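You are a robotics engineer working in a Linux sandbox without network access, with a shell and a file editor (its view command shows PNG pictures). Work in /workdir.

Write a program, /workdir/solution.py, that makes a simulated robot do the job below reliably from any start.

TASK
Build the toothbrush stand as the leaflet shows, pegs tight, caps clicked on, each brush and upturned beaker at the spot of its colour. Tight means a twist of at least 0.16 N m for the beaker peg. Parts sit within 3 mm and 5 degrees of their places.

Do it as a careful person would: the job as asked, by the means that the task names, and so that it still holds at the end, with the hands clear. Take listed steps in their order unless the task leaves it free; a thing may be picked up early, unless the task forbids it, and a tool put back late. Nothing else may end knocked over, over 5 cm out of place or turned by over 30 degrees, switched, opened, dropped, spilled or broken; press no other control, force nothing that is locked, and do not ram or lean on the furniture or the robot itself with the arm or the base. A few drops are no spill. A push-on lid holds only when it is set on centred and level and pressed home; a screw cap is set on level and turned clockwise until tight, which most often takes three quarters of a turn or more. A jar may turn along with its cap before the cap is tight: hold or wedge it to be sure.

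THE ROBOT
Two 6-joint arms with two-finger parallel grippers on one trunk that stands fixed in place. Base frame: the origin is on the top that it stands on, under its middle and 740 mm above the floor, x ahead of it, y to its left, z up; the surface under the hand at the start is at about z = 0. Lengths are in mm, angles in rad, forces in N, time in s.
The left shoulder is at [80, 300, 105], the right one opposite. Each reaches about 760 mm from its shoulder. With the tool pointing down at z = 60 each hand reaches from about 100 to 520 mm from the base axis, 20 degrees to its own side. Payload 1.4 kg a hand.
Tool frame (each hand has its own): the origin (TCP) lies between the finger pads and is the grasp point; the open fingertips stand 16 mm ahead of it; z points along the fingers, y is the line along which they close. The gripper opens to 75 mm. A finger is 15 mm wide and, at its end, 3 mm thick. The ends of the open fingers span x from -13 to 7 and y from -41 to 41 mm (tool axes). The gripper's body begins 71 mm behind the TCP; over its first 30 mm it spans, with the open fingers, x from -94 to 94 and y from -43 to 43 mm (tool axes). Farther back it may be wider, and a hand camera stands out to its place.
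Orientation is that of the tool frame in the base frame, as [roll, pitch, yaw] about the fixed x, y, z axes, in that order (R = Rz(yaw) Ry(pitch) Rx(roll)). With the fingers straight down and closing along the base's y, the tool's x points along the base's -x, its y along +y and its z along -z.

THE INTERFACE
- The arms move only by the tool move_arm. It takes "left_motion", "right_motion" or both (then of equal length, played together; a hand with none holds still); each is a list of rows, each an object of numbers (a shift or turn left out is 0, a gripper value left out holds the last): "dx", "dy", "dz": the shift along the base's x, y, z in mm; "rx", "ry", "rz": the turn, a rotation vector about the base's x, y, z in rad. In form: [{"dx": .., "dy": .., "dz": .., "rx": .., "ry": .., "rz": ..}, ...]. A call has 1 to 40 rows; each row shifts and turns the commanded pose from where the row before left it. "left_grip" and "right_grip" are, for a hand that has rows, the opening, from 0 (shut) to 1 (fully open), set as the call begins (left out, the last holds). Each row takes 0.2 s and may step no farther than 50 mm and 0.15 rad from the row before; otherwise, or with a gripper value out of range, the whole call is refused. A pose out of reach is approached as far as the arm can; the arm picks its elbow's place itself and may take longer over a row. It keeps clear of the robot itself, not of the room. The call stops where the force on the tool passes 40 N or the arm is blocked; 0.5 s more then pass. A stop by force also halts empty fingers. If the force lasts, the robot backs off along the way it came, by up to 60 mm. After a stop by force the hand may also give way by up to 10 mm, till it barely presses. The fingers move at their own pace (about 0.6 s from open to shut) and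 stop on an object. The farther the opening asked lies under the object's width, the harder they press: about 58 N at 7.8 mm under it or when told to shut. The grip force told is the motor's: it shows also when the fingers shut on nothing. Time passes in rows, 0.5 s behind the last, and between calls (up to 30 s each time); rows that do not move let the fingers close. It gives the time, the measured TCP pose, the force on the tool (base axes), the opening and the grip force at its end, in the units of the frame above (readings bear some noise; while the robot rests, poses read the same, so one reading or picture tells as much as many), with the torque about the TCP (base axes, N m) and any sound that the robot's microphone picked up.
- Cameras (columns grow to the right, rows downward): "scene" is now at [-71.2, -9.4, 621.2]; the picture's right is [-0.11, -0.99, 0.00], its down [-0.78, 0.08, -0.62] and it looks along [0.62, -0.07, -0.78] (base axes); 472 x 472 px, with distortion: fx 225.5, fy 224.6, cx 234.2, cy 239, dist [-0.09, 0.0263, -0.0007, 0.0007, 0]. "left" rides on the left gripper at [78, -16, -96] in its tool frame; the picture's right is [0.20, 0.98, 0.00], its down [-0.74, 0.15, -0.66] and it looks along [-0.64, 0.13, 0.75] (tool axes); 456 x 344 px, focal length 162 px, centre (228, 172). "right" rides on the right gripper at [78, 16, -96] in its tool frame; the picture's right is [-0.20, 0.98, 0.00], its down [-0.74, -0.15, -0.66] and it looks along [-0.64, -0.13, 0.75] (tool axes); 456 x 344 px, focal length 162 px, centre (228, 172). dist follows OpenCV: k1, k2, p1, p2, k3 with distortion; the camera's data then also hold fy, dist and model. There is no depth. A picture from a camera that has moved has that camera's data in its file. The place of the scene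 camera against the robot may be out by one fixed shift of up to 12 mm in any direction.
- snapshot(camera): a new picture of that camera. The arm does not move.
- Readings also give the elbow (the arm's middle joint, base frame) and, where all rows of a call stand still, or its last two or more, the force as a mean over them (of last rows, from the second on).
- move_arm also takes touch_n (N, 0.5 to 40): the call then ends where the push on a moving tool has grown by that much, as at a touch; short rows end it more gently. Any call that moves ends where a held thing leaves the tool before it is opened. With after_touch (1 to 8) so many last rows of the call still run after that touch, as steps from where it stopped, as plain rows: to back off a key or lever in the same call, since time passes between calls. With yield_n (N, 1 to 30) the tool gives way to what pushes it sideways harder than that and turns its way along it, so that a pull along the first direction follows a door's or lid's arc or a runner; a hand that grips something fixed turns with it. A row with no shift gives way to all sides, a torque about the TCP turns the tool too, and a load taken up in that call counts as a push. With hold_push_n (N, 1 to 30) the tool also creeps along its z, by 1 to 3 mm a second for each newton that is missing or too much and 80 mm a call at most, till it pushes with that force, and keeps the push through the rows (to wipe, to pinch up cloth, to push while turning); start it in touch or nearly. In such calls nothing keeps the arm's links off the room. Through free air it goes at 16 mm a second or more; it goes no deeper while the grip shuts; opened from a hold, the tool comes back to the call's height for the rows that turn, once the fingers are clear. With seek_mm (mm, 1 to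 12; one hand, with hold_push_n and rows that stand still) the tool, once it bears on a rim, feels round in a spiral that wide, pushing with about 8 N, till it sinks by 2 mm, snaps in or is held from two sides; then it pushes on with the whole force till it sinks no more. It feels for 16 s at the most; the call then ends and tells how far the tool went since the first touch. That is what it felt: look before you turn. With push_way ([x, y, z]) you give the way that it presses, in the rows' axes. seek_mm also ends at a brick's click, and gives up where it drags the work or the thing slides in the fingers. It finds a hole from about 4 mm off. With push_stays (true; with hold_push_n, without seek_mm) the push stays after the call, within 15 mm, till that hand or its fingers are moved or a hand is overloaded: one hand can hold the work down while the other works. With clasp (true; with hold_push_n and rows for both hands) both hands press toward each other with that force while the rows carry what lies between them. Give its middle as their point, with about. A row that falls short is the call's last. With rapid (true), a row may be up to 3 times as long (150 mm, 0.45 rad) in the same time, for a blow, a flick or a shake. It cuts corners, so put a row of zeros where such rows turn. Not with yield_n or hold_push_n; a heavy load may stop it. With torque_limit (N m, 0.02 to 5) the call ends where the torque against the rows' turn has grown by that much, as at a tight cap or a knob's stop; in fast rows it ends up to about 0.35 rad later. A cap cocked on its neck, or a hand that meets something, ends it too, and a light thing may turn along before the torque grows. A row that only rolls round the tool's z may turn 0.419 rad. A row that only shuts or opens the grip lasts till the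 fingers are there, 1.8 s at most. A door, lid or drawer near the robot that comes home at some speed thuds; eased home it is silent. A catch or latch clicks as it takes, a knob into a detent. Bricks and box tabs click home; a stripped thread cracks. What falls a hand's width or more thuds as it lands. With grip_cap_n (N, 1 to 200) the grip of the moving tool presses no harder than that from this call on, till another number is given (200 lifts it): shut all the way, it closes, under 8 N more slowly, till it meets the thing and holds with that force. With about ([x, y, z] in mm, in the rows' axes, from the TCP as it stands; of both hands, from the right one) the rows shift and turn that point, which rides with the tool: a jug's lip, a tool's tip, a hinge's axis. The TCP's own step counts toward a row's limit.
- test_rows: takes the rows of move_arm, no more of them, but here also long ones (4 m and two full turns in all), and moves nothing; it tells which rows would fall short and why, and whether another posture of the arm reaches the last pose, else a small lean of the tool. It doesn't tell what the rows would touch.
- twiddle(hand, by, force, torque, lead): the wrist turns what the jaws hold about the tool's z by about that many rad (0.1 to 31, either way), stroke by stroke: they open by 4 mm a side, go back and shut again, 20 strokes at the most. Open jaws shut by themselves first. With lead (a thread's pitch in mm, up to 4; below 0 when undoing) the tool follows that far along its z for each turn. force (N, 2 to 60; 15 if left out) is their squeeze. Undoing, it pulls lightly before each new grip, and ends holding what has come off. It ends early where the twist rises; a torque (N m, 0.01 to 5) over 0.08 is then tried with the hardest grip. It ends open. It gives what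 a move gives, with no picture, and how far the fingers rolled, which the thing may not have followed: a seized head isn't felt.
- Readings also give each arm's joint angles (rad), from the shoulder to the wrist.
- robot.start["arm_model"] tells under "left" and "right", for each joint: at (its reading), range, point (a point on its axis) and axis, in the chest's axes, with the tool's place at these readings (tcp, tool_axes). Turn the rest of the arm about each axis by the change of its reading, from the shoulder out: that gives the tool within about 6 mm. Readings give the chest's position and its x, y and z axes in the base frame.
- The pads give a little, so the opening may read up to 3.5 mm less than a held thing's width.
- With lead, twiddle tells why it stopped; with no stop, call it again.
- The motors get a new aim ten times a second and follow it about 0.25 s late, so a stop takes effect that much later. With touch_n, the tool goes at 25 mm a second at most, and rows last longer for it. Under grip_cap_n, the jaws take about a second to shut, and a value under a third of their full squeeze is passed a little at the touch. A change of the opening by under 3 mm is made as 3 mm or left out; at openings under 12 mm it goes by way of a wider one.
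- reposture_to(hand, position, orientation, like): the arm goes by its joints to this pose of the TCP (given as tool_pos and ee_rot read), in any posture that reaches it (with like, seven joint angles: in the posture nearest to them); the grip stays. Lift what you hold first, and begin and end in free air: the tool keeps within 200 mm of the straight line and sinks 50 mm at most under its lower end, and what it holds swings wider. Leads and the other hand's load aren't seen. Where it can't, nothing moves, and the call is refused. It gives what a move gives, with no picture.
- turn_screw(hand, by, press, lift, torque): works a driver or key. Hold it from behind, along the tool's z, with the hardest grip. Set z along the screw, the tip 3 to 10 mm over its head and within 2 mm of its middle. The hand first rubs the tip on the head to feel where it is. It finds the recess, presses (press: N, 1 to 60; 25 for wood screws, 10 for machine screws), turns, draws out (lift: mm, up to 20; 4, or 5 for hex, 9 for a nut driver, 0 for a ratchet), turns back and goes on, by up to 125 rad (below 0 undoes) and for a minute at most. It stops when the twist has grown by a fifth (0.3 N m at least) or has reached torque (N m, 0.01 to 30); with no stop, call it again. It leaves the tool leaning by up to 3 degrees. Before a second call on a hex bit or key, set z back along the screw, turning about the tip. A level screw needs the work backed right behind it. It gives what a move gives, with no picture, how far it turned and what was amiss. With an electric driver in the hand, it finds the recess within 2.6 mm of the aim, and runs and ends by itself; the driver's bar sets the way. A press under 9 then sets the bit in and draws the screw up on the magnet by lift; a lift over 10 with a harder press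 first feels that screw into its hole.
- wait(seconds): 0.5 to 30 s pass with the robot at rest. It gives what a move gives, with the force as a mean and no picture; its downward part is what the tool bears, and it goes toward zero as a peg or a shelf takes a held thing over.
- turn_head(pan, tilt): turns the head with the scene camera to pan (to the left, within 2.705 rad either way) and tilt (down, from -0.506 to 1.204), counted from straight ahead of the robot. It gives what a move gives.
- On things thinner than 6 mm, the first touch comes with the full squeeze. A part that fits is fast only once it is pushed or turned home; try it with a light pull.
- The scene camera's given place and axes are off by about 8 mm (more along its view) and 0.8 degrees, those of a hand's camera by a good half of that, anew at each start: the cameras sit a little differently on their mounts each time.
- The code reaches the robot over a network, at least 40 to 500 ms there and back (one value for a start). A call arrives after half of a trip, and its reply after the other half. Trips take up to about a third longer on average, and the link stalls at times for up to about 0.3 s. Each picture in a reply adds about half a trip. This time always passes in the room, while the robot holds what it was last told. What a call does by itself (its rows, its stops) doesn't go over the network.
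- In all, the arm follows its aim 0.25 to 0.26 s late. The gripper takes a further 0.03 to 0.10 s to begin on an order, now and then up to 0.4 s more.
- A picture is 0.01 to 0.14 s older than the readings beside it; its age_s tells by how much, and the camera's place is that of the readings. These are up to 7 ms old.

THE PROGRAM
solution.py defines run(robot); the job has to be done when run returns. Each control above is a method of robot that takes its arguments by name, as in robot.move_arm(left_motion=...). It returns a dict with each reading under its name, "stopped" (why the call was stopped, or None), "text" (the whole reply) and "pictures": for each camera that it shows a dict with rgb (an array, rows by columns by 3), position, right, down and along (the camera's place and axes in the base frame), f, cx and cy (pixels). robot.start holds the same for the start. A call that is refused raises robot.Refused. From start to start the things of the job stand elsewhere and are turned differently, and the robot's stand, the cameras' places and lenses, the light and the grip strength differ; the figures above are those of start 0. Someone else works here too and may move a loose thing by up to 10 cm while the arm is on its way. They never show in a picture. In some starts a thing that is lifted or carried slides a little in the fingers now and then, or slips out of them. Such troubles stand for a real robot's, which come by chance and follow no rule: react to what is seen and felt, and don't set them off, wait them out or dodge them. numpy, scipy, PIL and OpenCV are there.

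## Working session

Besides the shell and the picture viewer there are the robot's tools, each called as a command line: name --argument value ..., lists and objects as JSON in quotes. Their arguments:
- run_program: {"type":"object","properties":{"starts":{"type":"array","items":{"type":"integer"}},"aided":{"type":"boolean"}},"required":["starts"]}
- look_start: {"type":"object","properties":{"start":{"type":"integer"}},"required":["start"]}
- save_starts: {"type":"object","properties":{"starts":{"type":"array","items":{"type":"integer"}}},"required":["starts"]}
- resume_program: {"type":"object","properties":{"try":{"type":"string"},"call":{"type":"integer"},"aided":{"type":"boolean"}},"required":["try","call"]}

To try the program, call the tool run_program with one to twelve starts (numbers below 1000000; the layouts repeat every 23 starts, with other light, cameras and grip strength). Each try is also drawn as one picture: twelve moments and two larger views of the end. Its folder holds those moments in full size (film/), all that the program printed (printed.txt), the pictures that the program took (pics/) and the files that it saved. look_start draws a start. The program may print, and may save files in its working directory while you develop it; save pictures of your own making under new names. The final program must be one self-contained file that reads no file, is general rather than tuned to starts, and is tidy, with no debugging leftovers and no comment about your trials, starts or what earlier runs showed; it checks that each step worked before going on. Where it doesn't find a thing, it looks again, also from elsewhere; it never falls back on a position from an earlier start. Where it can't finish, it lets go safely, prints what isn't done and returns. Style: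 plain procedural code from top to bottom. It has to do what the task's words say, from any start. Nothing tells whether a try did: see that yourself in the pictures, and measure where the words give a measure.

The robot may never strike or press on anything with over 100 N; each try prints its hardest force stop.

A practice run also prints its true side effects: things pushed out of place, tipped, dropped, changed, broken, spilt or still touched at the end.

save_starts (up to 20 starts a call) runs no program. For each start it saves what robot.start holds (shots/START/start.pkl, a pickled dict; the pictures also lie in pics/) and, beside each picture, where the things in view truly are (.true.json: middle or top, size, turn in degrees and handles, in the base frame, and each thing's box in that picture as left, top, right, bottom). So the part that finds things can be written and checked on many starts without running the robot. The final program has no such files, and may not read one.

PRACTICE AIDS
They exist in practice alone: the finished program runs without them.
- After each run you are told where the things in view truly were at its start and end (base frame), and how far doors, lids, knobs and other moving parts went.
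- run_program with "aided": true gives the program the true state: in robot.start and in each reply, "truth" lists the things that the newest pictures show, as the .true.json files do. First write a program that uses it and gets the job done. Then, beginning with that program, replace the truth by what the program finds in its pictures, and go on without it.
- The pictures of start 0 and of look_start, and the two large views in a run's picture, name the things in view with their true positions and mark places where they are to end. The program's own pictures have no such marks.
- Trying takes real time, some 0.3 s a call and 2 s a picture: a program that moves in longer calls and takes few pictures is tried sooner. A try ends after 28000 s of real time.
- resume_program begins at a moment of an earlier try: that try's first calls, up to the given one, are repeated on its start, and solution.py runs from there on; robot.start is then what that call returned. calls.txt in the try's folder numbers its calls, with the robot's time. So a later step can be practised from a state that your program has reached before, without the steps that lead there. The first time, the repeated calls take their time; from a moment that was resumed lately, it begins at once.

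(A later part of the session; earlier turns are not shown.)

```bash
cd /workdir; cp -r src v/src_bak6; cat > v/e1.py <<'EOF'
import sys; sys.path.insert(0,'/workdir/dev')
from ed import sub
# holds with costs, more rests
sub('b_parts','''    Each hold is (x, z, width, reach): a point of the thing that comes between the pads, reach mm ahead of the TCP.
''','''    Each hold is (x, z, width, reach, cost): a point of the thing that comes between the pads, reach mm ahead of the TCP.
''')
sub('b_parts','holds=[(x, 13, 32, 10) for x in','holds=[(x, 13, 32, 10, abs(x) / 100) for x in')
sub('b_parts','holds=[(x, 8, 34, 10) for x in','holds=[(x, 8, 34, 10, abs(x) / 100) for x in')
sub('b_parts','''kind(POST, 4, [lying(9.5, 9.5, 80)], holds=[(0, 75, 19, 4)]),''','''kind(POST, 4, [lying(9.4, 9.4, 80) @ turn(Z, roll) for roll in (0, PI / 6, PI / 3)],
                 holds=[(0, 75, 19, 4, 0), (0, 75, 19, 8, 1.5)]),''')
sub('b_parts','holds=[(0, 10, 21, 9)]','holds=[(0, 10, 21, 9, 0)]')
sub('b_parts','''shift()], holds=[(0, 88.7, 35.5, 4), (0, 88.7, 35.5, -3), (0, 45, 12, 8)]),''','''shift(), upside_down(94.9)],
                holds=[(0, 88.7, 35.5, 4, 0), (0, 88.7, 35.5, -3, 0), (0, 45, 12, 8, 0)]),''')
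sub('b_parts','''kind(BEAKER, 24, holds=[(0, 66, 49, 4)], squeeze=14, vague=0.004),''','''kind(BEAKER, 24, [shift(), lying(27.8, 23.5, 82.7), upside_down(86.4)], holds=[(0, 66, 49, 4, 0)],
                   squeeze=14, vague=0.004),''')
sub('b_parts','''kind(BRUSH, 1, [lying(6, 6, 100)], holds=[(0, 113, 11.5, 6)], vague=0.03),''','''kind(BRUSH, 1, [lying(5.7, 5.7, 100) @ turn(Z, roll) for roll in (0, PI)],
                  holds=[(0, 113, 11.5, 6, 0), (0, 113, 11.5, 9, 1.5)], vague=0.03),''')
sub('b_parts','''spiral=0.5, deep=False):''','''spiral=0.5, pivot=None):''')
sub('b_parts','''A deep joint is a loose one that is entered far from the hand.
''','''A deep joint is a loose one that is entered far from the hand;
    the thing stands best in it with its pivot on the joint's axis.
''')
sub('b_parts','''spiral=spiral, deep=deep)''','''spiral=spiral, deep=pivot is not None, pivot=pivot)''')
sub('b_parts','spiral=0.8, deep=True)','spiral=0.8, pivot=(0, 1, 0))')
sub('b_parts','spiral=1.5, deep=True)','spiral=1.5, pivot=(0, 0, 85))')
sub('b_parts','spiral=1.2, deep=True)','spiral=1.2, pivot=(0, 0.8, 10))')
sub('j_grasp','''        x, z, width, reach, tilt = np.array([hold + (tilt,) for hold in kind.holds for tilt in np.arange(-24, 24) * PI / 24]).T''',
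'''        tilts = np.arange(-24, 24) * PI / 24
        x, z, width, reach, cost, tilt = np.array([hold + (tilt,) for hold in kind.holds for tilt in tilts]).T''')
sub('j_grasp','np.abs(x)[:, None] / 100, np.inf))','cost[:, None], np.inf))')
sub('j_grasp','[0, 0, 0.03, 0.1, 0.1, 0.2]','[0, 0.03, 0.07, 0.15, 0.15, 0.35]')
sub('g_plan','''    floor = 130 * any(thing.pose is None for thing in world.things)
''','''    floor = 130 * any(thing.pose is None for thing in world.things) - 3 * bool(ignoring and ignoring.name in FIXTURES)
''')
sub('g_plan','''    Large parts count as padded, and the wrist has to stay ahead of the shoulder's axis. The other arm is taken to be
    at rest, unless its joints are given as beside.
''','''    Large parts count as padded, and the wrist has to stay ahead of the shoulder's axis. The fingers may graze the table
    to take a thin thing. The other arm is taken to be at rest, unless its joints are given as beside.
''')
# stopovers with supports
sub('j_grasp','def site(thing, pose, joint, blocked=()):','def site(thing, pose, joint, support, blocked=()):')
sub('j_grasp','return Bag(pose=pose, joint=joint, costs','return Bag(pose=pose, joint=joint, support=support, costs')
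sub('j_grasp','''at random on bare table, or a brush in the rack."""''','''at random on bare table, or a brush in a free hole."""''')
sub('j_grasp','''        for pose in named("rack")[0].pose @ shift(np.array(holes), 0, depth):
            if all(norm(other.pose[:3, 3] - pose[:3, 3]) > 15 for other in named("brush") if other.pose is not None):
                yield from ((pose @ turn(Z, yaw), JOINTS["rack"]) for yaw in np.arange(8) * PI / 4)
''','''        rack, foot = named("rack")[0], named("foot")[0]
        for pose, joint, support in [(rack.pose @ shift(x, 0, depth), JOINTS["rack"], rack) for x in holes] \\
                + [(foot.pose @ shift(x, 0, BRUSH_Z), JOINTS["brush"], foot) for x in BRUSH_X]:
            if all(norm(other.pose[:3, 3] - pose[:3, 3]) > 15 for other in named("brush") if other.pose is not None):
                yield from ((pose @ turn(Z, yaw), joint, support) for yaw in np.arange(8) * PI / 4)
        return
''')
sub('j_grasp','''            yield pose, JOINTS["table"]''','''            yield pose, JOINTS["table"], None''')
sub('j_grasp','''    sites = [site(thing, thing.pose, thing.joint, thing.missed), site(thing, foot.pose @ place, JOINTS[thing.name])]''',
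'''    sites = [site(thing, thing.pose, thing.joint, thing.support, thing.missed),
             site(thing, foot.pose @ place, JOINTS[thing.name], foot)]''')
sub('j_grasp','''    support = foot if end is sites[1] else named("rack")[0] if end.joint is JOINTS["rack"] else None
    goal = end.pose''','''    support, goal = end.support, end.pose''')
sub('j_grasp','stops=[(sites[later].pose, sites[later].joint)]','stops=[(sites[later].pose, sites[later].joint, sites[later].support)]')
sub('j_grasp','''    """The best next move for any of some things with their places."""
    for count in (0, 60, 150, 300):
        moves = []
        for thing, place in tasks:
            moves += filter(None, [plan(thing, place, count)])
            if moves and count:
                break
        if moves:
            return min(moves, key=lambda move: move.cost)
    raise''','''    """The best next move for any of some things with their places.

    A brush that needs a stopover goes first, while holes are still free, and one that stands in a wrong hole goes on.
    """
    tasks = [task for task in tasks if task[0].support is named("foot")[0]] or tasks
    moves = [plan(thing, place, 0) for thing, place in tasks]
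    awkward = [task for task, move in zip(tasks, moves) if not move and (task[0].name == "brush" or not any(moves))]
    for count in (60, 150, 300):
        for thing, place in awkward:
            move = plan(thing, place, count)
            if move:
                return move
        if any(moves):
            return min(filter(None, moves), key=lambda move: move.cost)
    raise''')
sub('b_parts','FOOT_TOP, SOCKET_X, STUD_X, BRUSH_X = 20.5, 86.0, 145.3, (-54, -18, 18, 54)','FOOT_TOP, SOCKET_X, STUD_X, BRUSH_X, BRUSH_Z = 20.5, 86.0, 145.3, (-54, -18, 18, 54), 17.7')
sub('k_steps','shift(SPOTS[k, 0], 0, 17.7)','shift(SPOTS[k, 0], 0, BRUSH_Z)')
# centre
sub('k_steps','''    def miss():
        return (tool_now(arm) @ arm.held.pose - goal_of(arm.move))[:3] @ [0, 0, 85, 1] * [1, 1, 0]

    lead = np.zeros(3)
''','''    def miss():
        return (carry(tool_now(arm) @ arm.held.pose, pivot) - carry(goal_of(arm.move), pivot * [0, 0, 1])) * [1, 1, 0]

    pivot = np.array(arm.move.joint.pivot, float)
    lead = -goal_of(arm.move)[:3, :2] @ pivot[:2]
''')
sub('k_steps','carry(goal_of(arm.move), [0, 0, 85]), 2)','carry(goal_of(arm.move), pivot), 2)')
sub('k_steps','norm(miss()) < 1.1 and height(arm) < 2:','norm(miss()) < 1.1 and height(arm) < 3:')
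# supports first
sub('i_survey','''    known = [thing for thing in world.things if thing.pose is not None and not thing.holder and not any(thing is t for t in first)]
    for thing in list(first) + sorted(known, key=lambda thing: (thing.name != "foot", norm(middle_of(thing) - eye))):
''','''    ahead = [thing.support for thing in first if thing.support and thing.support.pose is not None] + list(first)
    known = [thing for thing in world.things if thing.pose is not None and not thing.holder and not any(thing is t for t in ahead)]
    for thing in ahead + sorted(known, key=lambda thing: (thing.name != "foot", norm(middle_of(thing) - eye))):
''')
# spin
sub('d_filter','''def riders(support):''','''def with_spin(root, deviation):
    """Adds doubt about a thing's turn round its own z."""
    return np.c_[root, [0, 0, 0, 0, 0, deviation]]


def riders(support):''')
sub('f_find','''        believe(thing, level, doubt_of(level, 30, 0.2, 0.002, 0.3 * (thing.kind.symmetry < 24 or level[2, 2] < 0.9), middle))
''','''        flat, angular = abs(level[2, 2]) < 0.9, thing.kind.symmetry < 24
        believe(thing, level, with_spin(doubt_of(level, 30, 0.2, 0.002, 0.3 * (angular or flat), middle), 0.25 * flat * angular))
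''')
sub('f_find','thing.pose[2, 2] < 0.9), thing.points.mean(0))','abs(thing.pose[2, 2]) < 0.9), thing.points.mean(0))')
sub('f_find','if rest[2, 2] > 0.9 else 1)','if abs(rest[2, 2]) > 0.9 else 1)')
sub('k_steps','''    believe(thing, pose, adjoint(inv(pose)) * [0.8, 0.4, 0.8, 0.008, 0.008, 0.008])
''','''    spin = np.sqrt(world.covariance[thing.slot, thing.slot][5, 5]) * (thing.name in FIXTURES)
    believe(thing, pose, with_spin(adjoint(inv(pose)) * [0.8, 0.4, 0.8, 0.008, 0.008, 0.008], spin))
''')
sub('k_steps','''    limits = (2.1, 0.5) if thing.joint.deep and thing.tries < 4 else (4.5, 1.0)
    if not sits(thing, *limits):
        loosen(thing, 0.3 * play_of(thing))
        seen = look_closely(thing)
        if not (seen and sits(thing, *limits)):
            thing.engaged = seen and thing.joint.deep and sits(thing, 6)
            thing.place = None
            raise Setback("the %s does not sit right" % thing.name)
''','''    limits = (2.1, 0.25) if thing.joint.deep and thing.tries < 4 else (4.5, 1.0)
    if sits(thing, *limits):
        return
    loosen(thing, 0.3 * play_of(thing))
    seen = look_closely(thing)
    if seen and sits(thing, *limits):
        return
    thing.engaged = seen and thing.joint.deep and sits(thing, 6)
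    if thing.engaged and not plan(thing, thing.place, 0):
        return print("The %s %s sits off centre, out of the hands' reach." % (thing.paint, thing.name))
    thing.place = None
    raise Setback("the %s does not sit right" % thing.name)
''')
EOF
python v/e1.py && sed -i 's/t.joint,t.stops,t.place=mv.joint,mv.stops,mv.place/t.joint,t.stops,t.place,t.support=mv.joint,mv.stops,mv.place,mv.support/' dev/t8.py && sed -i 's/m.site(t,pose,joint)/m.site(t,pose,joint,None)/' dev/t17.py && python dev/build.py setbacks=8 && cat dev/h.py | head -8; cd dev; (OMP_NUM_THREADS=1 timeout 560 python t8.py 10,17,19 1 > ../v/t8a.txt 2>&1 &  OMP_NUM_THREADS=1 timeout 560 python t8.py 9,15,22,13 1 > ../v/t8b.txt 2>&1; wait); cat ../v/t8a.txt ../v/t8b.txt
```

```text
import sys,glob,pickle,json,time,numpy as np,cv2
sys.path.insert(0,'/workdir/dev')
from mont import mont,snaps
np.set_printoptions(precision=2,suppress=True,linewidth=200)
def source(): return ''.join(open(f).read() for f in sorted(glob.glob('/workdir/src/*.py')))
def load():
    import types
    m=types.ModuleType('sol');open('/tmp/sol_cat.py','w').write(source());exec(compile(source(),'/tmp/sol_cat.py','exec'),m.__dict__);return m
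10 36s  | dish l15:8 | post l0:6 l30:6 | brid r7:7 | cap l0:7 r15:7 | peg l75:22 l68:15 l0:9(4.1) FAIL-white | beak r15:6 r0:14 l52:8 | brus r52:19 l52:10 r68:9 r68:11 r68:10
17 48s  | dish r-15:7 | post l0:6 l30:6 | brid r22:7 | cap l0:7 r7:8 | peg l-98:21 l52:14 r0:8(4.2) l-45:17 r0:10(4.5) | beak r7:6 r-7:14 l52:8 | brus r52:19 l52:10 r68:9 r68:11 r68:10
19 33s  | dish l0:7 | post l0:6 l30:6 | brid r7:7 | cap l-15:7 r15:9 | peg l52:15 l0:8(4.2) FAIL-white | beak r15:6 r-7:14 l52:8 | brus r52:19 l52:10 r68:9 r68:11 r68:10
9 49s  | dish l-15:7 | post l15:6 l7:6 | brid l15:9 | cap l7:7 l15:7 | peg l75:15 l0:8(4.2) l112:23 l68:17 r0:10(4.1) | beak l52:8 l15:9 | brus r60:9 r68:12 l-15:15 r52:9 l-15:16 r60:10
15 54s  | dish l-15:7 | post l0:6 l0:6 | brid l0:7 | cap l-7:7 l7:7 | peg l-52:15 l0:8(4.3) l-45:15 l0:8(4.2) | beak l30:7 l30:7 | brus r60:9 r68:12 l-15:15 r52:9 l-15:16 r60:10
22 42s  | dish l0:7 | post l0:6 l0:6 | brid l0:7 | cap l0:7 l7:7 | peg l-45:14 l0:8(4.2) l-112:22 l60:14 l0:8(4.2) | beak l30:7 l30:7 | brus r60:9 r68:12 l-15:15 r52:9 l-15:16 r60:10
13 35s  | dish l7:9 | post l0:6 l22:6 | brid r0:7 | cap l-7:7 r22:8 | peg l68:15 r0:8(4.2) l-45:15 l0:8(4.1) | beak r22:7 r-30:8 | brus r60:9 r52:9 r52:10 r52:9
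```

```bash
cd /workdir/dev; cat > t22.py <<'EOF'
from t17 import *
s,seed=int(sys.argv[1]),int(sys.argv[2])
m,W,foot=setup(s,seed,4)
a=W.arms[1];print(a.errors[:6])
t=m.named('peg')[1];pl=W.steps[0][1][2];pose=foot.pose@pl;print(pose[:3,3])
show(m,t,pose,m.JOINTS['peg'])
g=m.grasps_of(t.kind)
for i in (24,72):
  for j in range(0,24,2):
    T=pose@g.poses[i,j]
    J=m.solve(a.base.pose,T);J=J-m.joint_errors(a,J-a.errors[:6])
    if np.isnan(J).any(): print(i,j,'nan');continue
    print(i,j,J,m.clearance(a,[J],49.5,ignoring=t),why(m,a,J,49.5,t))
EOF
OMP_NUM_THREADS=1 python t22.py 10 1
```

```text
[ 0.    0.01  0.04 -0.05 -0.01 -0.01]
[ 208.  -255.3   20.5]
    left 
    right 
24 0 [ 0.53 -0.39  2.13  1.4   0.   -1.03] [13.89] ['post 61:20', 'bridge 40:16', 'cap 64:14']
24 2 [ 0.57 -0.48  2.18  1.44  0.   -1.51] [0.89] ['post 61:8', 'bridge 58:7', 'cap 61:1']
24 4 [ 0.53 -0.57  2.23  1.49  0.   -2.08] [5.56] ['post 60:17', 'bridge 58:7', 'cap 60:10', 'pedestal 50:26']
24 6 [ 0.39 -0.64  2.25  1.53  0.   -2.74] [-6.8] ['post 54:18', 'bridge 56:11', 'cap 59:12', 'pedestal 50:13']
24 8 [ 0.2  -0.64  2.25  1.53  0.01  2.82] [-6.8] ['post 62:21', 'bridge 56:14', 'cap 62:15', 'pedestal 68:13']
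24 10 [ 0.05 -0.58  2.23  1.49  0.01  2.15] [0.74] ['bridge 59:21', 'pedestal 68:21']
24 12 [ 0.   -0.49  2.19  1.44  0.01  1.58] [34.45] []
24 14 [ 0.03 -0.4   2.14  1.4   0.01  1.09] [21.44] ['bridge 41:21']
24 16 [ 0.12 -0.33  2.09  1.38  0.01  0.65] [13.72] ['post 44:21', 'bridge 38:14', 'cap 44:15']
24 18 [ 0.22 -0.29  2.07  1.37  0.01  0.23] [10.71] ['post 36:18', 'bridge 38:11', 'cap 41:12']
24 20 [ 0.34 -0.29  2.06  1.37  0.   -0.18] [6.76] ['post 42:17', 'bridge 40:7', 'cap 42:10']
24 22 [ 0.44 -0.33  2.09  1.38  0.   -0.59] [0.89] ['post 43:8', 'bridge 40:7', 'cap 43:1']
72 0 [ 0.53 -0.39  2.16  1.37  0.   -1.03] [6.88] ['post 64:14', 'bridge 61:10', 'cap 64:7']
72 2 [ 0.57 -0.48  2.21  1.41  0.   -1.51] [0.93] ['post 61:7', 'bridge 58:7', 'cap 61:1']
72 4 [ 0.53 -0.58  2.25  1.46  0.   -2.07] [-0.8] ['post 58:14', 'bridge 58:7', 'cap 63:7', 'pedestal 24:23']
72 6 [ 0.39 -0.64  2.28  1.5   0.   -2.74] [-13.8] ['post 62:14', 'bridge 59:10', 'cap 62:7', 'pedestal 50:6']
72 8 [ 0.2  -0.64  2.28  1.5   0.01  2.82] [-13.8] ['post 62:21', 'bridge 59:11', 'cap 62:15', 'pedestal 68:6']
72 10 [ 0.05 -0.58  2.26  1.47  0.01  2.15] [-0.8] ['bridge 59:21', 'pedestal 68:21']
72 12 [ 0.   -0.49  2.22  1.42  0.01  1.58] [34.45] []
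72 14 [ 0.03 -0.4   2.16  1.38  0.01  1.09] [21.44] ['bridge 41:21']
72 16 [ 0.12 -0.33  2.12  1.35  0.01  0.65] [10.92] ['post 44:21', 'bridge 41:11', 'cap 44:15']
72 18 [ 0.22 -0.29  2.09  1.34  0.01  0.23] [6.89] ['post 44:14', 'bridge 41:10', 'cap 44:7']
72 20 [ 0.34 -0.29  2.09  1.34  0.   -0.18] [4.74] ['post 40:14', 'bridge 40:7', 'cap 45:7']
72 22 [ 0.44 -0.32  2.12  1.35  0.   -0.59] [0.93] ['post 43:7', 'bridge 40:7', 'cap 43:1']
```

```bash
cd /workdir/dev; cat >> t22.py <<'EOF'
print()
for i,j in((24,16),(24,18),(72,16),(72,18)):
    T=pose@g.poses[i,j];b=g.back[i,j]
    st=np.array([m.shift(z=h)@T for h in (0,8,12.25,24.5)]+[T@m.shift(z=-f*b) for f in(.5,1)])
    print(i,j,b)
    J=m.joints_for(a,st,-.03,np.array([0,.03,.07,.15,.15,.35]));print(J)
    print(m.joints_for(a,st,.5,0)[:,3])
EOF
OMP_NUM_THREADS=1 python t22.py 10 1 | tail -34
```

```text
72 22 [ 0.44 -0.32  2.12  1.35  0.   -0.59] [0.93] ['post 43:7', 'bridge 40:7', 'cap 43:1']

24 16 40.0
[[ 0.12 -0.33  2.09  1.38  0.01  0.65]
 [ 0.12 -0.33  2.06  1.41  0.01  0.65]
 [ 0.12 -0.33  2.04  1.43  0.01  0.65]
 [  nan   nan   nan   nan   nan   nan]
 [  nan   nan   nan   nan   nan   nan]
 [  nan   nan   nan   nan   nan   nan]]
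[1.38 1.41 1.43 1.47 1.46 1.53]
24 18 40.0
[[ 0.22 -0.29  2.07  1.37  0.01  0.23]
 [ 0.22 -0.29  2.03  1.4   0.01  0.23]
 [ 0.22 -0.29  2.02  1.41  0.01  0.23]
 [  nan   nan   nan   nan   nan   nan]
 [ 0.22 -0.3   1.99  1.44  0.01  0.23]
 [  nan   nan   nan   nan   nan   nan]]
[1.37 1.4  1.41 1.46 1.44 1.52]
72 16 40.0
[[ 0.12 -0.33  2.12  1.35  0.01  0.65]
 [ 0.12 -0.33  2.09  1.38  0.01  0.65]
 [ 0.12 -0.33  2.07  1.4   0.01  0.65]
 [ 0.12 -0.34  2.03  1.44  0.01  0.65]
 [ 0.12 -0.33  2.04  1.43  0.01  0.65]
 [  nan   nan   nan   nan   nan   nan]]
[1.35 1.38 1.4  1.45 1.43 1.51]
72 18 40.0
[[ 0.22 -0.29  2.09  1.34  0.01  0.23]
 [ 0.22 -0.29  2.06  1.37  0.01  0.23]
 [ 0.22 -0.29  2.05  1.39  0.01  0.23]
 [ 0.22 -0.29  2.    1.44  0.01  0.23]
 [ 0.22 -0.29  2.01  1.42  0.01  0.23]
 [  nan   nan   nan   nan   nan   nan]]
[1.34 1.37 1.39 1.44 1.42 1.5 ]
```

```bash
cd /workdir; cat > v/e2.py <<'EOF'
import sys; sys.path.insert(0,'/workdir/dev')
from ed import sub
sub('c_arm','''    joints = readings(tool)
    excess = np.clip(np.nan_to_num(joints[..., 3]) - HIGHEST[3] - leeway + 0.005, 0, lean)
    if excess.any():
        outward = turn(Z, np.nan_to_num(joints[..., 0]))
        leaning = outward @ turn(Y, -excess) @ inv(outward) @ tool
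        joints = readings(pose_of(leaning[..., :3, :3], tool[..., :3, 3]))
''','''    joints, leant = readings(tool), 0
    outward = turn(Z, np.nan_to_num(joints[..., 0]))
    for _ in range(4):
        excess = np.nan_to_num(joints[..., 3]) - HIGHEST[3] - leeway
        if not ((excess > 0) & (leant < lean)).any():
            break
        leant = np.minimum(leant + (excess > 0) * (1.2 * excess + 0.005), lean)
        joints = readings(pose_of((outward @ turn(Y, -leant) @ inv(outward) @ tool)[..., :3, :3], tool[..., :3, 3]))
''')
EOF
python v/e2.py; cd dev; OMP_NUM_THREADS=1 python t22.py 10 1 | tail -32 | head -18;  (OMP_NUM_THREADS=1 timeout 560 python t8.py 10,17,19,0,4,18,1,2,3,5,6 2 > ../v/t8a.txt 2>&1 &  OMP_NUM_THREADS=1 timeout 560 python t8.py 9,15,22,8,11,12,14,16,20,21 2 > ../v/t8b.txt 2>&1; wait); cat ../v/t8a.txt ../v/t8b.txt
```

```text
24 16 40.0
[[ 0.12 -0.33  2.09  1.38  0.01  0.65]
 [ 0.12 -0.33  2.06  1.41  0.01  0.65]
 [ 0.12 -0.33  2.04  1.43  0.01  0.65]
 [ 0.12 -0.38  2.02  1.44  0.01  0.65]
 [ 0.12 -0.35  2.02  1.44  0.01  0.65]
 [ 0.12 -0.46  2.    1.44  0.01  0.65]]
[1.38 1.41 1.43 1.47 1.46 1.53]
24 18 40.0
[[ 0.22 -0.29  2.07  1.37  0.01  0.23]
 [ 0.22 -0.29  2.03  1.4   0.01  0.23]
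 [ 0.22 -0.29  2.02  1.41  0.01  0.23]
 [ 0.22 -0.32  1.98  1.44  0.01  0.23]
 [ 0.22 -0.29  1.99  1.44  0.01  0.23]
 [ 0.22 -0.41  1.97  1.44  0.01  0.23]]
[1.37 1.4  1.41 1.46 1.44 1.52]
72 16 40.0
[[ 0.12 -0.33  2.12  1.35  0.01  0.65]
10 51s  | dish l15:8 | post l0:6 l30:6 | brid r0:7 | cap l0:7 r-7:7 | peg l82:21 r52:15 r0:8(4.5) r-52:15 NOROUTE2 r0:8(4.1) | beak r7:6 r7:7 | brus r52:9 r52:9 r68:12 r45:13
17 46s  | dish r-15:7 | post l0:6 l30:6 | brid r22:7 | cap r0:7 r-7:7 | peg l-98:21 l52:14 r0:8(4.5) l-45:15 r0:8(4.2) | beak r7:6 r22:8 | brus r52:9 r45:10 r68:11 r68:10
19 49s  | dish l7:8 | post l0:6 l30:6 | brid r0:7 | cap l-7:7 r-7:7 | peg l60:15 r0:8(4.3) l52:14 r0:8(4.1) | beak r7:6 r22:10 | brus r52:9 r45:10 r68:11 r68:10
0 40s  | dish l-7:7 | post l0:6 l22:6 | brid r0:7 | cap r0:7 l0:7 | peg l-52:17 l0:8(4.0) l52:15 r0:8(4.2) | beak r15:6 r22:7 | brus r60:9 r52:9 r52:10 r52:9
4 54s  | dish l-7:7 | post l0:6 l22:6 | brid r-15:16 r0:7 | cap l0:7 l-30:15 r0:7 | peg l60:15 r0:8(4.2) l-45:15 l0:9(4.2) | beak r22:7 r7:7 | brus r60:9 r52:9 r52:10 r52:9
18 47s  | dish l0:7 | post l0:6 l22:6 | brid r0:7 | cap l0:7 r30:8 | peg r-52:17 r0:8(4.2) l60:15 l0:8(4.2) | beak r22:6 r15:7 | brus r60:9 r52:9 r52:10 r52:9
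1 47s  | dish l7:8 | post l0:6 l30:6 | brid r0:7 | cap l7:7 l-30:14 r-7:7 | peg l68:15 r0:8(4.1) l60:15 r0:8(4.3) | beak r7:6 r7:6 | brus r52:9 r52:9 r52:10 r52:9
2 45s  | dish l0:7 | post l0:6 l22:6 | brid l7:7 | cap l0:7 r0:7 | peg l68:15 r0:8(4.3) l82:22 l-52:16 l0:8(4.1) | beak r22:7 r-15:8 | brus r60:9 r52:9 r52:10 r52:9
3 38s  | dish r-15:7 | post l0:6 l22:6 | brid r0:7 | cap l0:7 r0:7 | peg l-52:16 l0:8(4.1) l60:15 r0:8(4.2) | beak r22:6 r7:7 | brus r60:9 r52:9 r52:10 r52:9
5 42s  | dish l0:7 | post l0:6 l22:6 | brid l7:7 | cap l0:7 r15:8 | peg l52:15 l0:8(4.2) l60:15 r0:8(4.2) | beak r0:6 r22:6 | brus r60:9 r52:10 r52:10 r52:9
6 49s  | dish r-7:7 | post l0:6 l22:6 | brid r0:7 | cap l0:7 r-7:7 | peg l-52:18 l0:8(4.2) l52:15 r0:8(4.2) | beak r22:7 r-22:7 | brus r60:9 r52:9 r52:10 r52:9
9 58s  | dish l-15:7 | post l0:6 l0:6 | brid l0:7 | cap l0:7 l0:7 | peg l75:15 l0:8(4.2) l112:21 l60:15 l0:8(4.3) | beak l7:7 l45:9 | brus r60:9 r52:11 l30:33 r68:11 r22:16 r68:10
15 72s  | dish l-15:7 | post l0:6 l0:6 | brid l0:7 | cap l0:7 l0:7 | peg l-52:15 l0:8(4.2) l-45:15 l0:8(4.3) | beak l30:7 l-30:7 NOROUTE2 | brus r60:9 r52:11 l30:30 r68:11 r22:15 r60:10
22 58s  | dish l0:7 | post l0:6 l15:6 | brid l0:7 | cap l0:7 l0:7 | peg l-45:15 l0:8(4.2) l-105:22 l-45:15 l0:8(4.2) | beak l30:7 l30:7 | brus r60:9 r68:12 r52:13 l60:16 r60:10
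8 43s  | dish r-15:7 | post l0:6 l22:6 | brid r0:7 | cap l0:7 r22:8 | peg l60:15 r0:8(4.3) l60:15 l0:8(4.2) | beak r22:6 r15:7 | brus r60:9 r52:9 r52:10 r52:9
11 41s  | dish l-7:7 | post l0:6 l22:6 | brid r0:7 | cap r0:7 l0:7 | peg l68:15 r0:8(4.3) l-52:16 l0:8(4.2) | beak r22:7 r-22:7 | brus r60:9 r52:9 r52:10 r52:9
12 43s  | dish r-15:7 | post l0:6 l22:6 | brid r0:7 | cap l0:7 r-7:7 | peg l60:15 r0:8(4.2) l90:22 l60:15 l0:8(4.2) | beak r22:7 r-15:7 | brus r60:9 r52:9 r52:10 r52:9
14 36s  | dish r7:8 | post l0:6 l30:6 | brid r0:7 | cap r-7:7 r0:7 | peg l60:15 r0:8(4.2) l112:22 r-45:15 r0:9(4.1) | beak r7:6 r7:6 | brus r52:9 r52:9 r52:10 r52:9
16 42s  | dish r-15:8 | post l0:6 l30:6 | brid r0:7 | cap l7:7 r30:9 | peg l-52:16 r0:8(4.1) l52:15 r0:8(4.3) | beak r7:6 r7:6 | brus r60:9 r68:10 r52:10 r52:9
20 43s  | dish r-15:7 | post l0:6 l30:6 | brid r0:7 | cap r0:7 l-7:7 | peg l60:15 l0:8(4.1) l82:21 l60:14 r0:8(4.3) | beak r7:6 r7:6 | brus r52:9 r52:9 r52:10 r52:9
21 43s  | dish r-15:7 | post l0:6 l30:6 | brid r0:7 | cap r0:7 r0:7 | peg l68:15 r0:8(4.3) l75:16 l0:8(4.1) | beak r7:6 r7:7 | brus r52:9 r52:9 r52:10 r52:9
```

```bash
cd /workdir; python dev/build.py setbacks=8 nokeep; cd dev; (OMP_NUM_THREADS=1 timeout 570 python fakebot.py 10 1 1 > ../v/fa.txt 2>&1 &  OMP_NUM_THREADS=1 timeout 570 python fakebot.py 9 2 1 > ../v/fb.txt 2>&1; wait); cut -c1-130 ../v/fa.txt | grep -v "^clicked\|^placed\|fake. placed"; echo; cut -c1-130 ../v/fb.txt | grep -v "^clicked\|^placed\|fake. placed"
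```

```text
back 527.8945169391332
move dish white right tilt 7 cost 7.6 [ 207. -109.   15.] t=57
move post wood left tilt 0 cost 5.6 [207. -23.   8.] t=99
move post wood left tilt 30 cost 6.0 [ 208. -195.    8.] t=140
move bridge wood right tilt 0 cost 6.5 [ 207. -109.  101.] t=175
move cap dark left tilt 0 cost 7.2 [207. -23. 113.] t=216
   [fake] MOVED beaker [ 254. -522.   41.]
moved beaker [ 170. -499.   41.] [ 255. -521.   41.]
move cap dark right tilt 0 cost 7.2 [ 208. -195.  113.] t=253
move peg white left tilt 75 cost 15.0 [ 390. -260.    0.] t=293
   [fake] CLEARANCE -6.0
   [fake] CLEARANCE -5.1
move peg white right tilt 0 cost 8.1 [206.  36.  21.] t=326
   [fake] CLEARANCE -5.1
move peg white left tilt 68 cost 14.8 [ 420. -230.    0.] t=381
   [fake] MOVED peg [472. 252.  16.]
Setback: the peg is not where it was
move peg white left tilt 52 cost 14.6 [ 390. -230.    0.] t=402
move peg white right tilt 0 cost 8.2 [ 208. -254.   21.] t=434
move beaker green right tilt 7 cost 6.3 [206.  36.  33.] t=488
   [fake] MOVED peg [ 275. -115.   49.]
move beaker orange right tilt -7 cost 13.9 [ 330. -260.    0.] t=554
   [fake] DROP beaker [ 351. -253.   41.]
Setback: the beaker slipped out of the fingers
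move beaker orange right tilt 68 cost 16.9 [450. -80.   0.] t=576
moved beaker [ 364. -259.   26.] [ 351. -249.   41.]
Setback: the beaker lies elsewhere than thought
move beaker orange left tilt 52 cost 8.2 [ 208. -254.   33.] t=582
   [fake] CLEARANCE -7.3
move brush dark right tilt 60 cost 18.1 [207. -55.  18.] t=624
   [fake] CLEARANCE -7.8
   [fake] CLEARANCE -4.4
move brush dark right tilt 30 cost 9.0 [ 207. -163.   18.] t=684
   [fake] CLEARANCE -5.8
   [fake] CLEARANCE -8.5
   [fake] MOVED peg [ 133. -143.   48.]
   [fake] CLEARANCE -5.8
   [fake] MOVED peg [ 137. -231.   48.]
move brush yellow right tilt 30 cost 7.1 [207. -91.  18.] t=742
   [fake] CLEARANCE -6.8
   [fake] CLEARANCE -7.5
   [fake] CLEARANCE -6.2
   [fake] MOVED peg [ 133. -246.   48.]
move brush pink right tilt 52 cost 9.8 [ 207. -127.   18.] t=803
   [fake] CLEARANCE -5.8
   [fake] CLEARANCE -10.7
   [fake] MOVED peg [ 306. -117.   49.]
   [fake] MOVED peg [ 347. -144.   49.]
   [fake] CLEARANCE -9.5
move brush red right tilt 68 cost 10.3 [207. -55.  18.] t=868
The stand is built.
END t=966 cpu=226

back 525.0023127392196
move dish white left tilt -15 cost 7.2 [195. 206.  15.] t=64
move post wood left tilt 0 cost 5.8 [136. 144.   7.] t=104
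   [fake] DROP post [218. 106.   9.]
Setback: the post slipped out of the fingers
move post wood left tilt 0 cost 5.8 [255. 268.   8.] t=126
Setback: no way to take the post to its place
Setback: no way to take the post to its place
Setback: no way to take the post to its place
Setback: no way to take the post to its place
Setback: no way to take the post to its place
Setback: no way to take the post to its place
Setback: no way to take the post to its place
ABORT
END t=161 cpu=497
```

```bash
cd /workdir; grep -n "peg" v/fa.txt | cut -c1-150; cd dev; cat > t23.py <<'EOF'
from t17 import *
import glob
m=load()
f=sorted(glob.glob('/tmp/fake9/cp_*.pkl'))[-1];st=pickle.load(open(f,'rb'))[0];m.world.__dict__.update(st);W=m.world
for t in W.things: t.kind=m.KINDS[t.name];t.solids,t.points=t.kind.solids,t.kind.points
foot=m.named('foot')[0]
for t,pl in m.open_tasks():
    print(t.pose,np.linalg.inv(foot.pose)@t.pose,sep='\n');show(m,t,t.pose,t.joint);print('  place');show(m,t,foot.pose@pl,m.JOINTS[t.name])
g=m.grasps_of(t.kind);a=W.arms[0]
for i in (29,30,31,36,48+29,48+30,48+31,48+36):
    for j in range(24):
        T=t.pose@g.poses[i,j]
        if T[2,2]>-.3 or abs(T[2,1])>.2: continue
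        J=m.joints_for(a,T,-.03)
        print(i,np.degrees(g.tilt[i]).round(),j,g.cost[i,j],J,*([] if np.isnan(J).any() else [m.clearance(a,[J],33,ignoring=t),why(m,a,J,33,t)]))
EOF
OMP_NUM_THREADS=1 python t23.py
```

```text
22:move peg white left tilt 75 cost 15.0 [ 390. -260.    0.] t=293
25:move peg white right tilt 0 cost 8.1 [206.  36.  21.] t=326
26:   [fake] placed peg [ 0.1 -0.   0. ]
28:move peg white left tilt 68 cost 14.8 [ 420. -230.    0.] t=381
29:   [fake] MOVED peg [472. 252.  16.]
30:Setback: the peg is not where it was
31:move peg white left tilt 52 cost 14.6 [ 390. -230.    0.] t=402
32:move peg white right tilt 0 cost 8.2 [ 208. -254.   21.] t=434
33:   [fake] placed peg [ 0. -0. -0.]
35:   [fake] MOVED peg [ 275. -115.   49.]
55:   [fake] MOVED peg [ 133. -143.   48.]
59:   [fake] MOVED peg [ 137. -231.   48.]
66:   [fake] MOVED peg [ 133. -246.   48.]
70:   [fake] MOVED peg [ 306. -117.   49.]
71:   [fake] MOVED peg [ 347. -144.   49.]
[[  0.55   0.53  -0.65 238.87]
 [ -0.49  -0.42  -0.76 154.25]
 [ -0.68   0.74   0.03   8.01]
 [  0.     0.     0.     1.  ]]
[[-0.02 -0.06  1.    7.44]
 [ 0.73  0.68  0.06 67.07]
 [-0.69  0.73  0.03  7.79]
 [ 0.    0.    0.    1.  ]]
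    left -105:3.2(1) -98:3.5(1) 75:3.2(1) -112:3.5(2) -105:3.6(2) -98:3.6(2) -90:3.7(2) -82:3.8(2) -75:3.9(2) -68:4.7(1) 75:3.5(2) 82:3.5(2) 90:3.7(2) 98:3.8(2) 105:4.0(2) 112:4.1(2) 120:4.1(2)
    right -98:3.5(1) -90:3.6(2) -82:3.7(2) -75:3.8(2) -68:3.8(2) -60:4.5(1)
  place
    left -30:0.7(6) -22:0.5(6) -15:0.4(6) -7:0.4(6) 0:0.3(6) 7:0.4(6) 15:0.5(6) 22:0.7(6) 30:0.8(5) 38:1.0(4) 45:1.5(3) 52:1.9(1) -30:2.2(6) -22:2.0(6) -15:1.9(6) -7:1.9(6) 0:1.8(6) 7:1.9(6) 15:2.0(6) 22:2.2(6) 30:2.3(5) 38:2.5(4) 45:3.1(3) 52:3.4(1)
    right -30:0.8(4) -22:0.7(3) -15:0.7(3) -7:0.6(4) 0:0.6(3) 7:0.7(2) 15:0.7(6) 22:0.7(6) 30:0.7(6) 38:0.8(6) 45:0.9(6) 52:1.1(5) -30:2.3(4) -22:2.2(3) -15:2.1(3) -7:2.1(4) 0:2.1(4) 7:2.3(1) 15:2.2(6) 22:2.1(6) 30:2.2(6) 38:2.3(6) 45:2.4(6) 52:2.6(5)
29 38.0 9 0.0 [-1.46  0.67  1.84  1.29 -0.64  0.61] [-42.51] ['foot 25:-9', 'rack 15:-39', 'brush 13:-25', 'brush 12:-34', 'brush 15:3', 'bridge 20:-20', 'mast 16:4']
30 45.0 9 0.0 [-1.43  0.56  1.9   1.2  -0.58  0.71] [-48.61] ['foot 19:-9', 'rack 15:-12', 'brush 14:-11', 'brush 13:-45', 'brush 15:26', 'bridge 24:-13', 'mast 16:17']
31 52.0 9 0.0 [-1.4   0.46  1.96  1.11 -0.5   0.8 ] [-37.55] ['foot 19:-1', 'rack 18:9', 'brush 15:1', 'brush 15:-34', 'bridge 50:-11', 'mast 17:25']
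36 90.0 9 0.0 [-1.11  0.04  2.21  0.83  0.01  1.2 ] [0.14] ['foot 56:2', 'dish 62:19']
77 38.0 9 1.5 [-1.46  0.67  1.82  1.31 -0.64  0.61] [-40.17] ['foot 25:-6', 'rack 15:-36', 'brush 13:-27', 'brush 15:25', 'brush 12:-34', 'brush 15:6', 'bridge 20:-18', 'mast 13:4']
78 45.0 9 1.5 [-1.44  0.56  1.89  1.21 -0.57  0.7 ] [-48.55] ['foot 19:-6', 'rack 15:-9', 'brush 14:-13', 'brush 13:-45', 'brush 15:23', 'bridge 24:-10', 'mast 16:15']
79 52.0 9 1.5 [-1.41  0.45  1.95  1.13 -0.5   0.79] [-39.66] ['foot 67:1', 'rack 18:6', 'brush 15:-1', 'brush 15:-36', 'bridge 50:-9', 'mast 16:24']
84 90.0 9 1.5 [-1.11  0.03  2.2   0.85  0.01  1.2 ] [2.4] ['foot 56:2', 'dish 62:19']
```

```bash
cd /workdir; grep -n -A22 "move peg white right tilt 0 cost 8.1" /tmp/fake10/log.txt | cut -c1-140; cd dev; cat > t24.py <<'EOF'
from t17 import *
import glob
m=load()
f=sorted(glob.glob('/tmp/fake9/cp_*.pkl'))[-1];st=pickle.load(open(f,'rb'))[0];m.world.__dict__.update(st);W=m.world
for t in W.things: t.kind=m.KINDS[t.name];t.solids,t.points=t.kind.solids,t.kind.points
t,pl=m.open_tasks()[0]
L=list(m.stopovers(t,40));print(len(L))
for p,j,s in L[:5]:
    print(p[:3,3],p[:3,2]);show(m,t,p,j)
EOF
OMP_NUM_THREADS=1 python t24.py | cut -c1-420
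```

```text
264:move peg white right tilt 0 cost 8.1 [206.  36.  21.] t=326
265-      #177 move_arm None ['a click']
266-      #178 move_arm None ['a click']
267-#179  look right leaf8/0 rack10/0 brus!6/1 brus!6/0 brus7/1 brus!4/2 beak10/0 beak10/0 peg9/0
268-      #180 move_arm None ['a click']
269-#181  look right leaf8/0 rack10/0 brus!3/0 brus!2/0 brus!4/3 brus!3/0 beak10/0 beak10/0 peg9/1
270-      #182 move_arm None ['a click']
271-    reach [ 0.   0.3 -0.1]
272-      #183 move_arm None ['a click']
273-    gap 34.04681892305861 0
274-      #184 move_arm None ['a click']
275-#185  look right leaf8/0 rack10/0 brus!4/1 brus!3/0 brus!5/2 brus!5/0 beak10/0 beak10/0 peg9/0
276-    held [ 0.05   0.027 -0.472 -0.003  0.001 -0.001] 34.04681892305861
277-      #186 move_arm None ['a click']
278-#187  look right foot10/0 leaf10/0 hold9/0 brid10/0 peg9/0 peg8/0 cap10/0
279-    held [ 0.036  0.018 -0.495 -0.003  0.001 -0.002] 34.04681892305861
280-      #188 move_arm None ['a click']
281-#189  look right foot10/0 leaf9/0 hold8/0 brid10/0 peg9/0 peg6/0 cap10/0
282-    held [ 0.027  0.019 -0.502 -0.003  0.001 -0.003] 34.04681892305861
283-      #190 move_arm None ['a click']
284-    peck [-0.  -0.   7.  -0.4  1.3  0.1] [0 0 0] t=358
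285-      #191 move_arm None ['a click']
286-    rub [-1.7  6.7  2.7 13.5  3.9 -7.2] [0 0 0] t=360
19
[345.63 100.07   9.4 ] [0.83 0.56 0.  ]
    left -120:2.3(1) -112:2.6(1) 75:1.5(1) 82:1.8(1) 120:2.1(1) 128:1.9(1) -120:3.4(3) -112:3.6(3) -105:4.7(1) 60:3.0(1) 68:3.2(1) 75:2.3(2) 82:2.3(1) 90:2.4(1) 98:2.4(1) 105:2.5(1) 112:2.5(1) 120:2.6(1) 128:2.6(1)
    right 120:2.0(1) 128:1.7(1) 135:1.8(1) 120:2.5(1) 128:2.5(1) 135:2.8(1)
[-281.61   13.65    9.4 ] [ 0.78 -0.63  0.  ]
    left -120:1.3(1) -112:1.4(1) -105:1.6(1) -98:1.9(1) 120:2.2(1) 128:2.1(1) 135:2.9(1) -120:2.5(2) -112:2.5(2) -105:2.4(2) -98:2.4(1) -90:2.5(1) -82:3.0(1) 112:2.7(1) 120:2.7(1) 128:3.0(1) 135:3.9(1)
    right -98:1.8(1) -60:2.0(1) -52:1.7(1) -45:1.5(1) -98:2.3(1) -90:2.4(1) -82:2.4(1) -75:2.4(1) -68:2.4(1) -60:2.5(1) -52:2.5(1) -45:2.5(1)
[ 221.32 -174.      9.4 ] [-0.77  0.64  0.  ]
    left 
    right 98:3.9(1) 105:2.7(1)
[226.19 517.03   9.4 ] [-0.86 -0.5   0.  ]
    left -120:1.2(1) -112:1.3(1) -105:1.5(1) -98:1.7(1) -120:2.3(3) -112:2.3(3) -105:2.3(3) -98:2.3(1) -90:2.4(1) -82:2.5(1) -75:3.2(1)
    right 
[213.58 453.4    9.4 ] [-0.07 -1.    0.  ]
    left -120:1.2(1) -112:1.3(1) -105:1.5(1) -98:1.8(1) -60:2.4(1) -120:2.4(2) -112:2.3(3) -105:2.3(3) -98:2.4(1) -90:2.8(1) -82:4.4(1) -75:5.0(1) -68:3.5(1) -60:3.0(1) 90:3.9(1)
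    right 
```

```bash
cd /workdir; cat > v/e3.py <<'EOF'
import sys; sys.path.insert(0,'/workdir/dev')
from ed import sub
sub('b_parts','for roll in (0, PI / 6, PI / 3)],','for roll in np.arange(6) * PI / 12],')
sub('b_parts','tilts=(-0.55, 0.95)','tilts=(-0.55, 1.35)')
sub('b_parts','tilts=(-0.6, 1.1)','tilts=(-0.6, 1.35)')
EOF
python v/e3.py; python dev/build.py setbacks=8; rm -rf runs/00* runs/01[0-7]*; cd dev; cat >> t24.py <<'EOF'
t0=time.time();mv=m.choose(m.open_tasks());print(mv.arm.side,np.degrees(mv.tilt),mv.cost,mv.place is None,time.time()-t0)
EOF
OMP_NUM_THREADS=1 python t24.py | tail -1
```

```text
left 75.0 33.45602964487435 True 8.324590921401978
```

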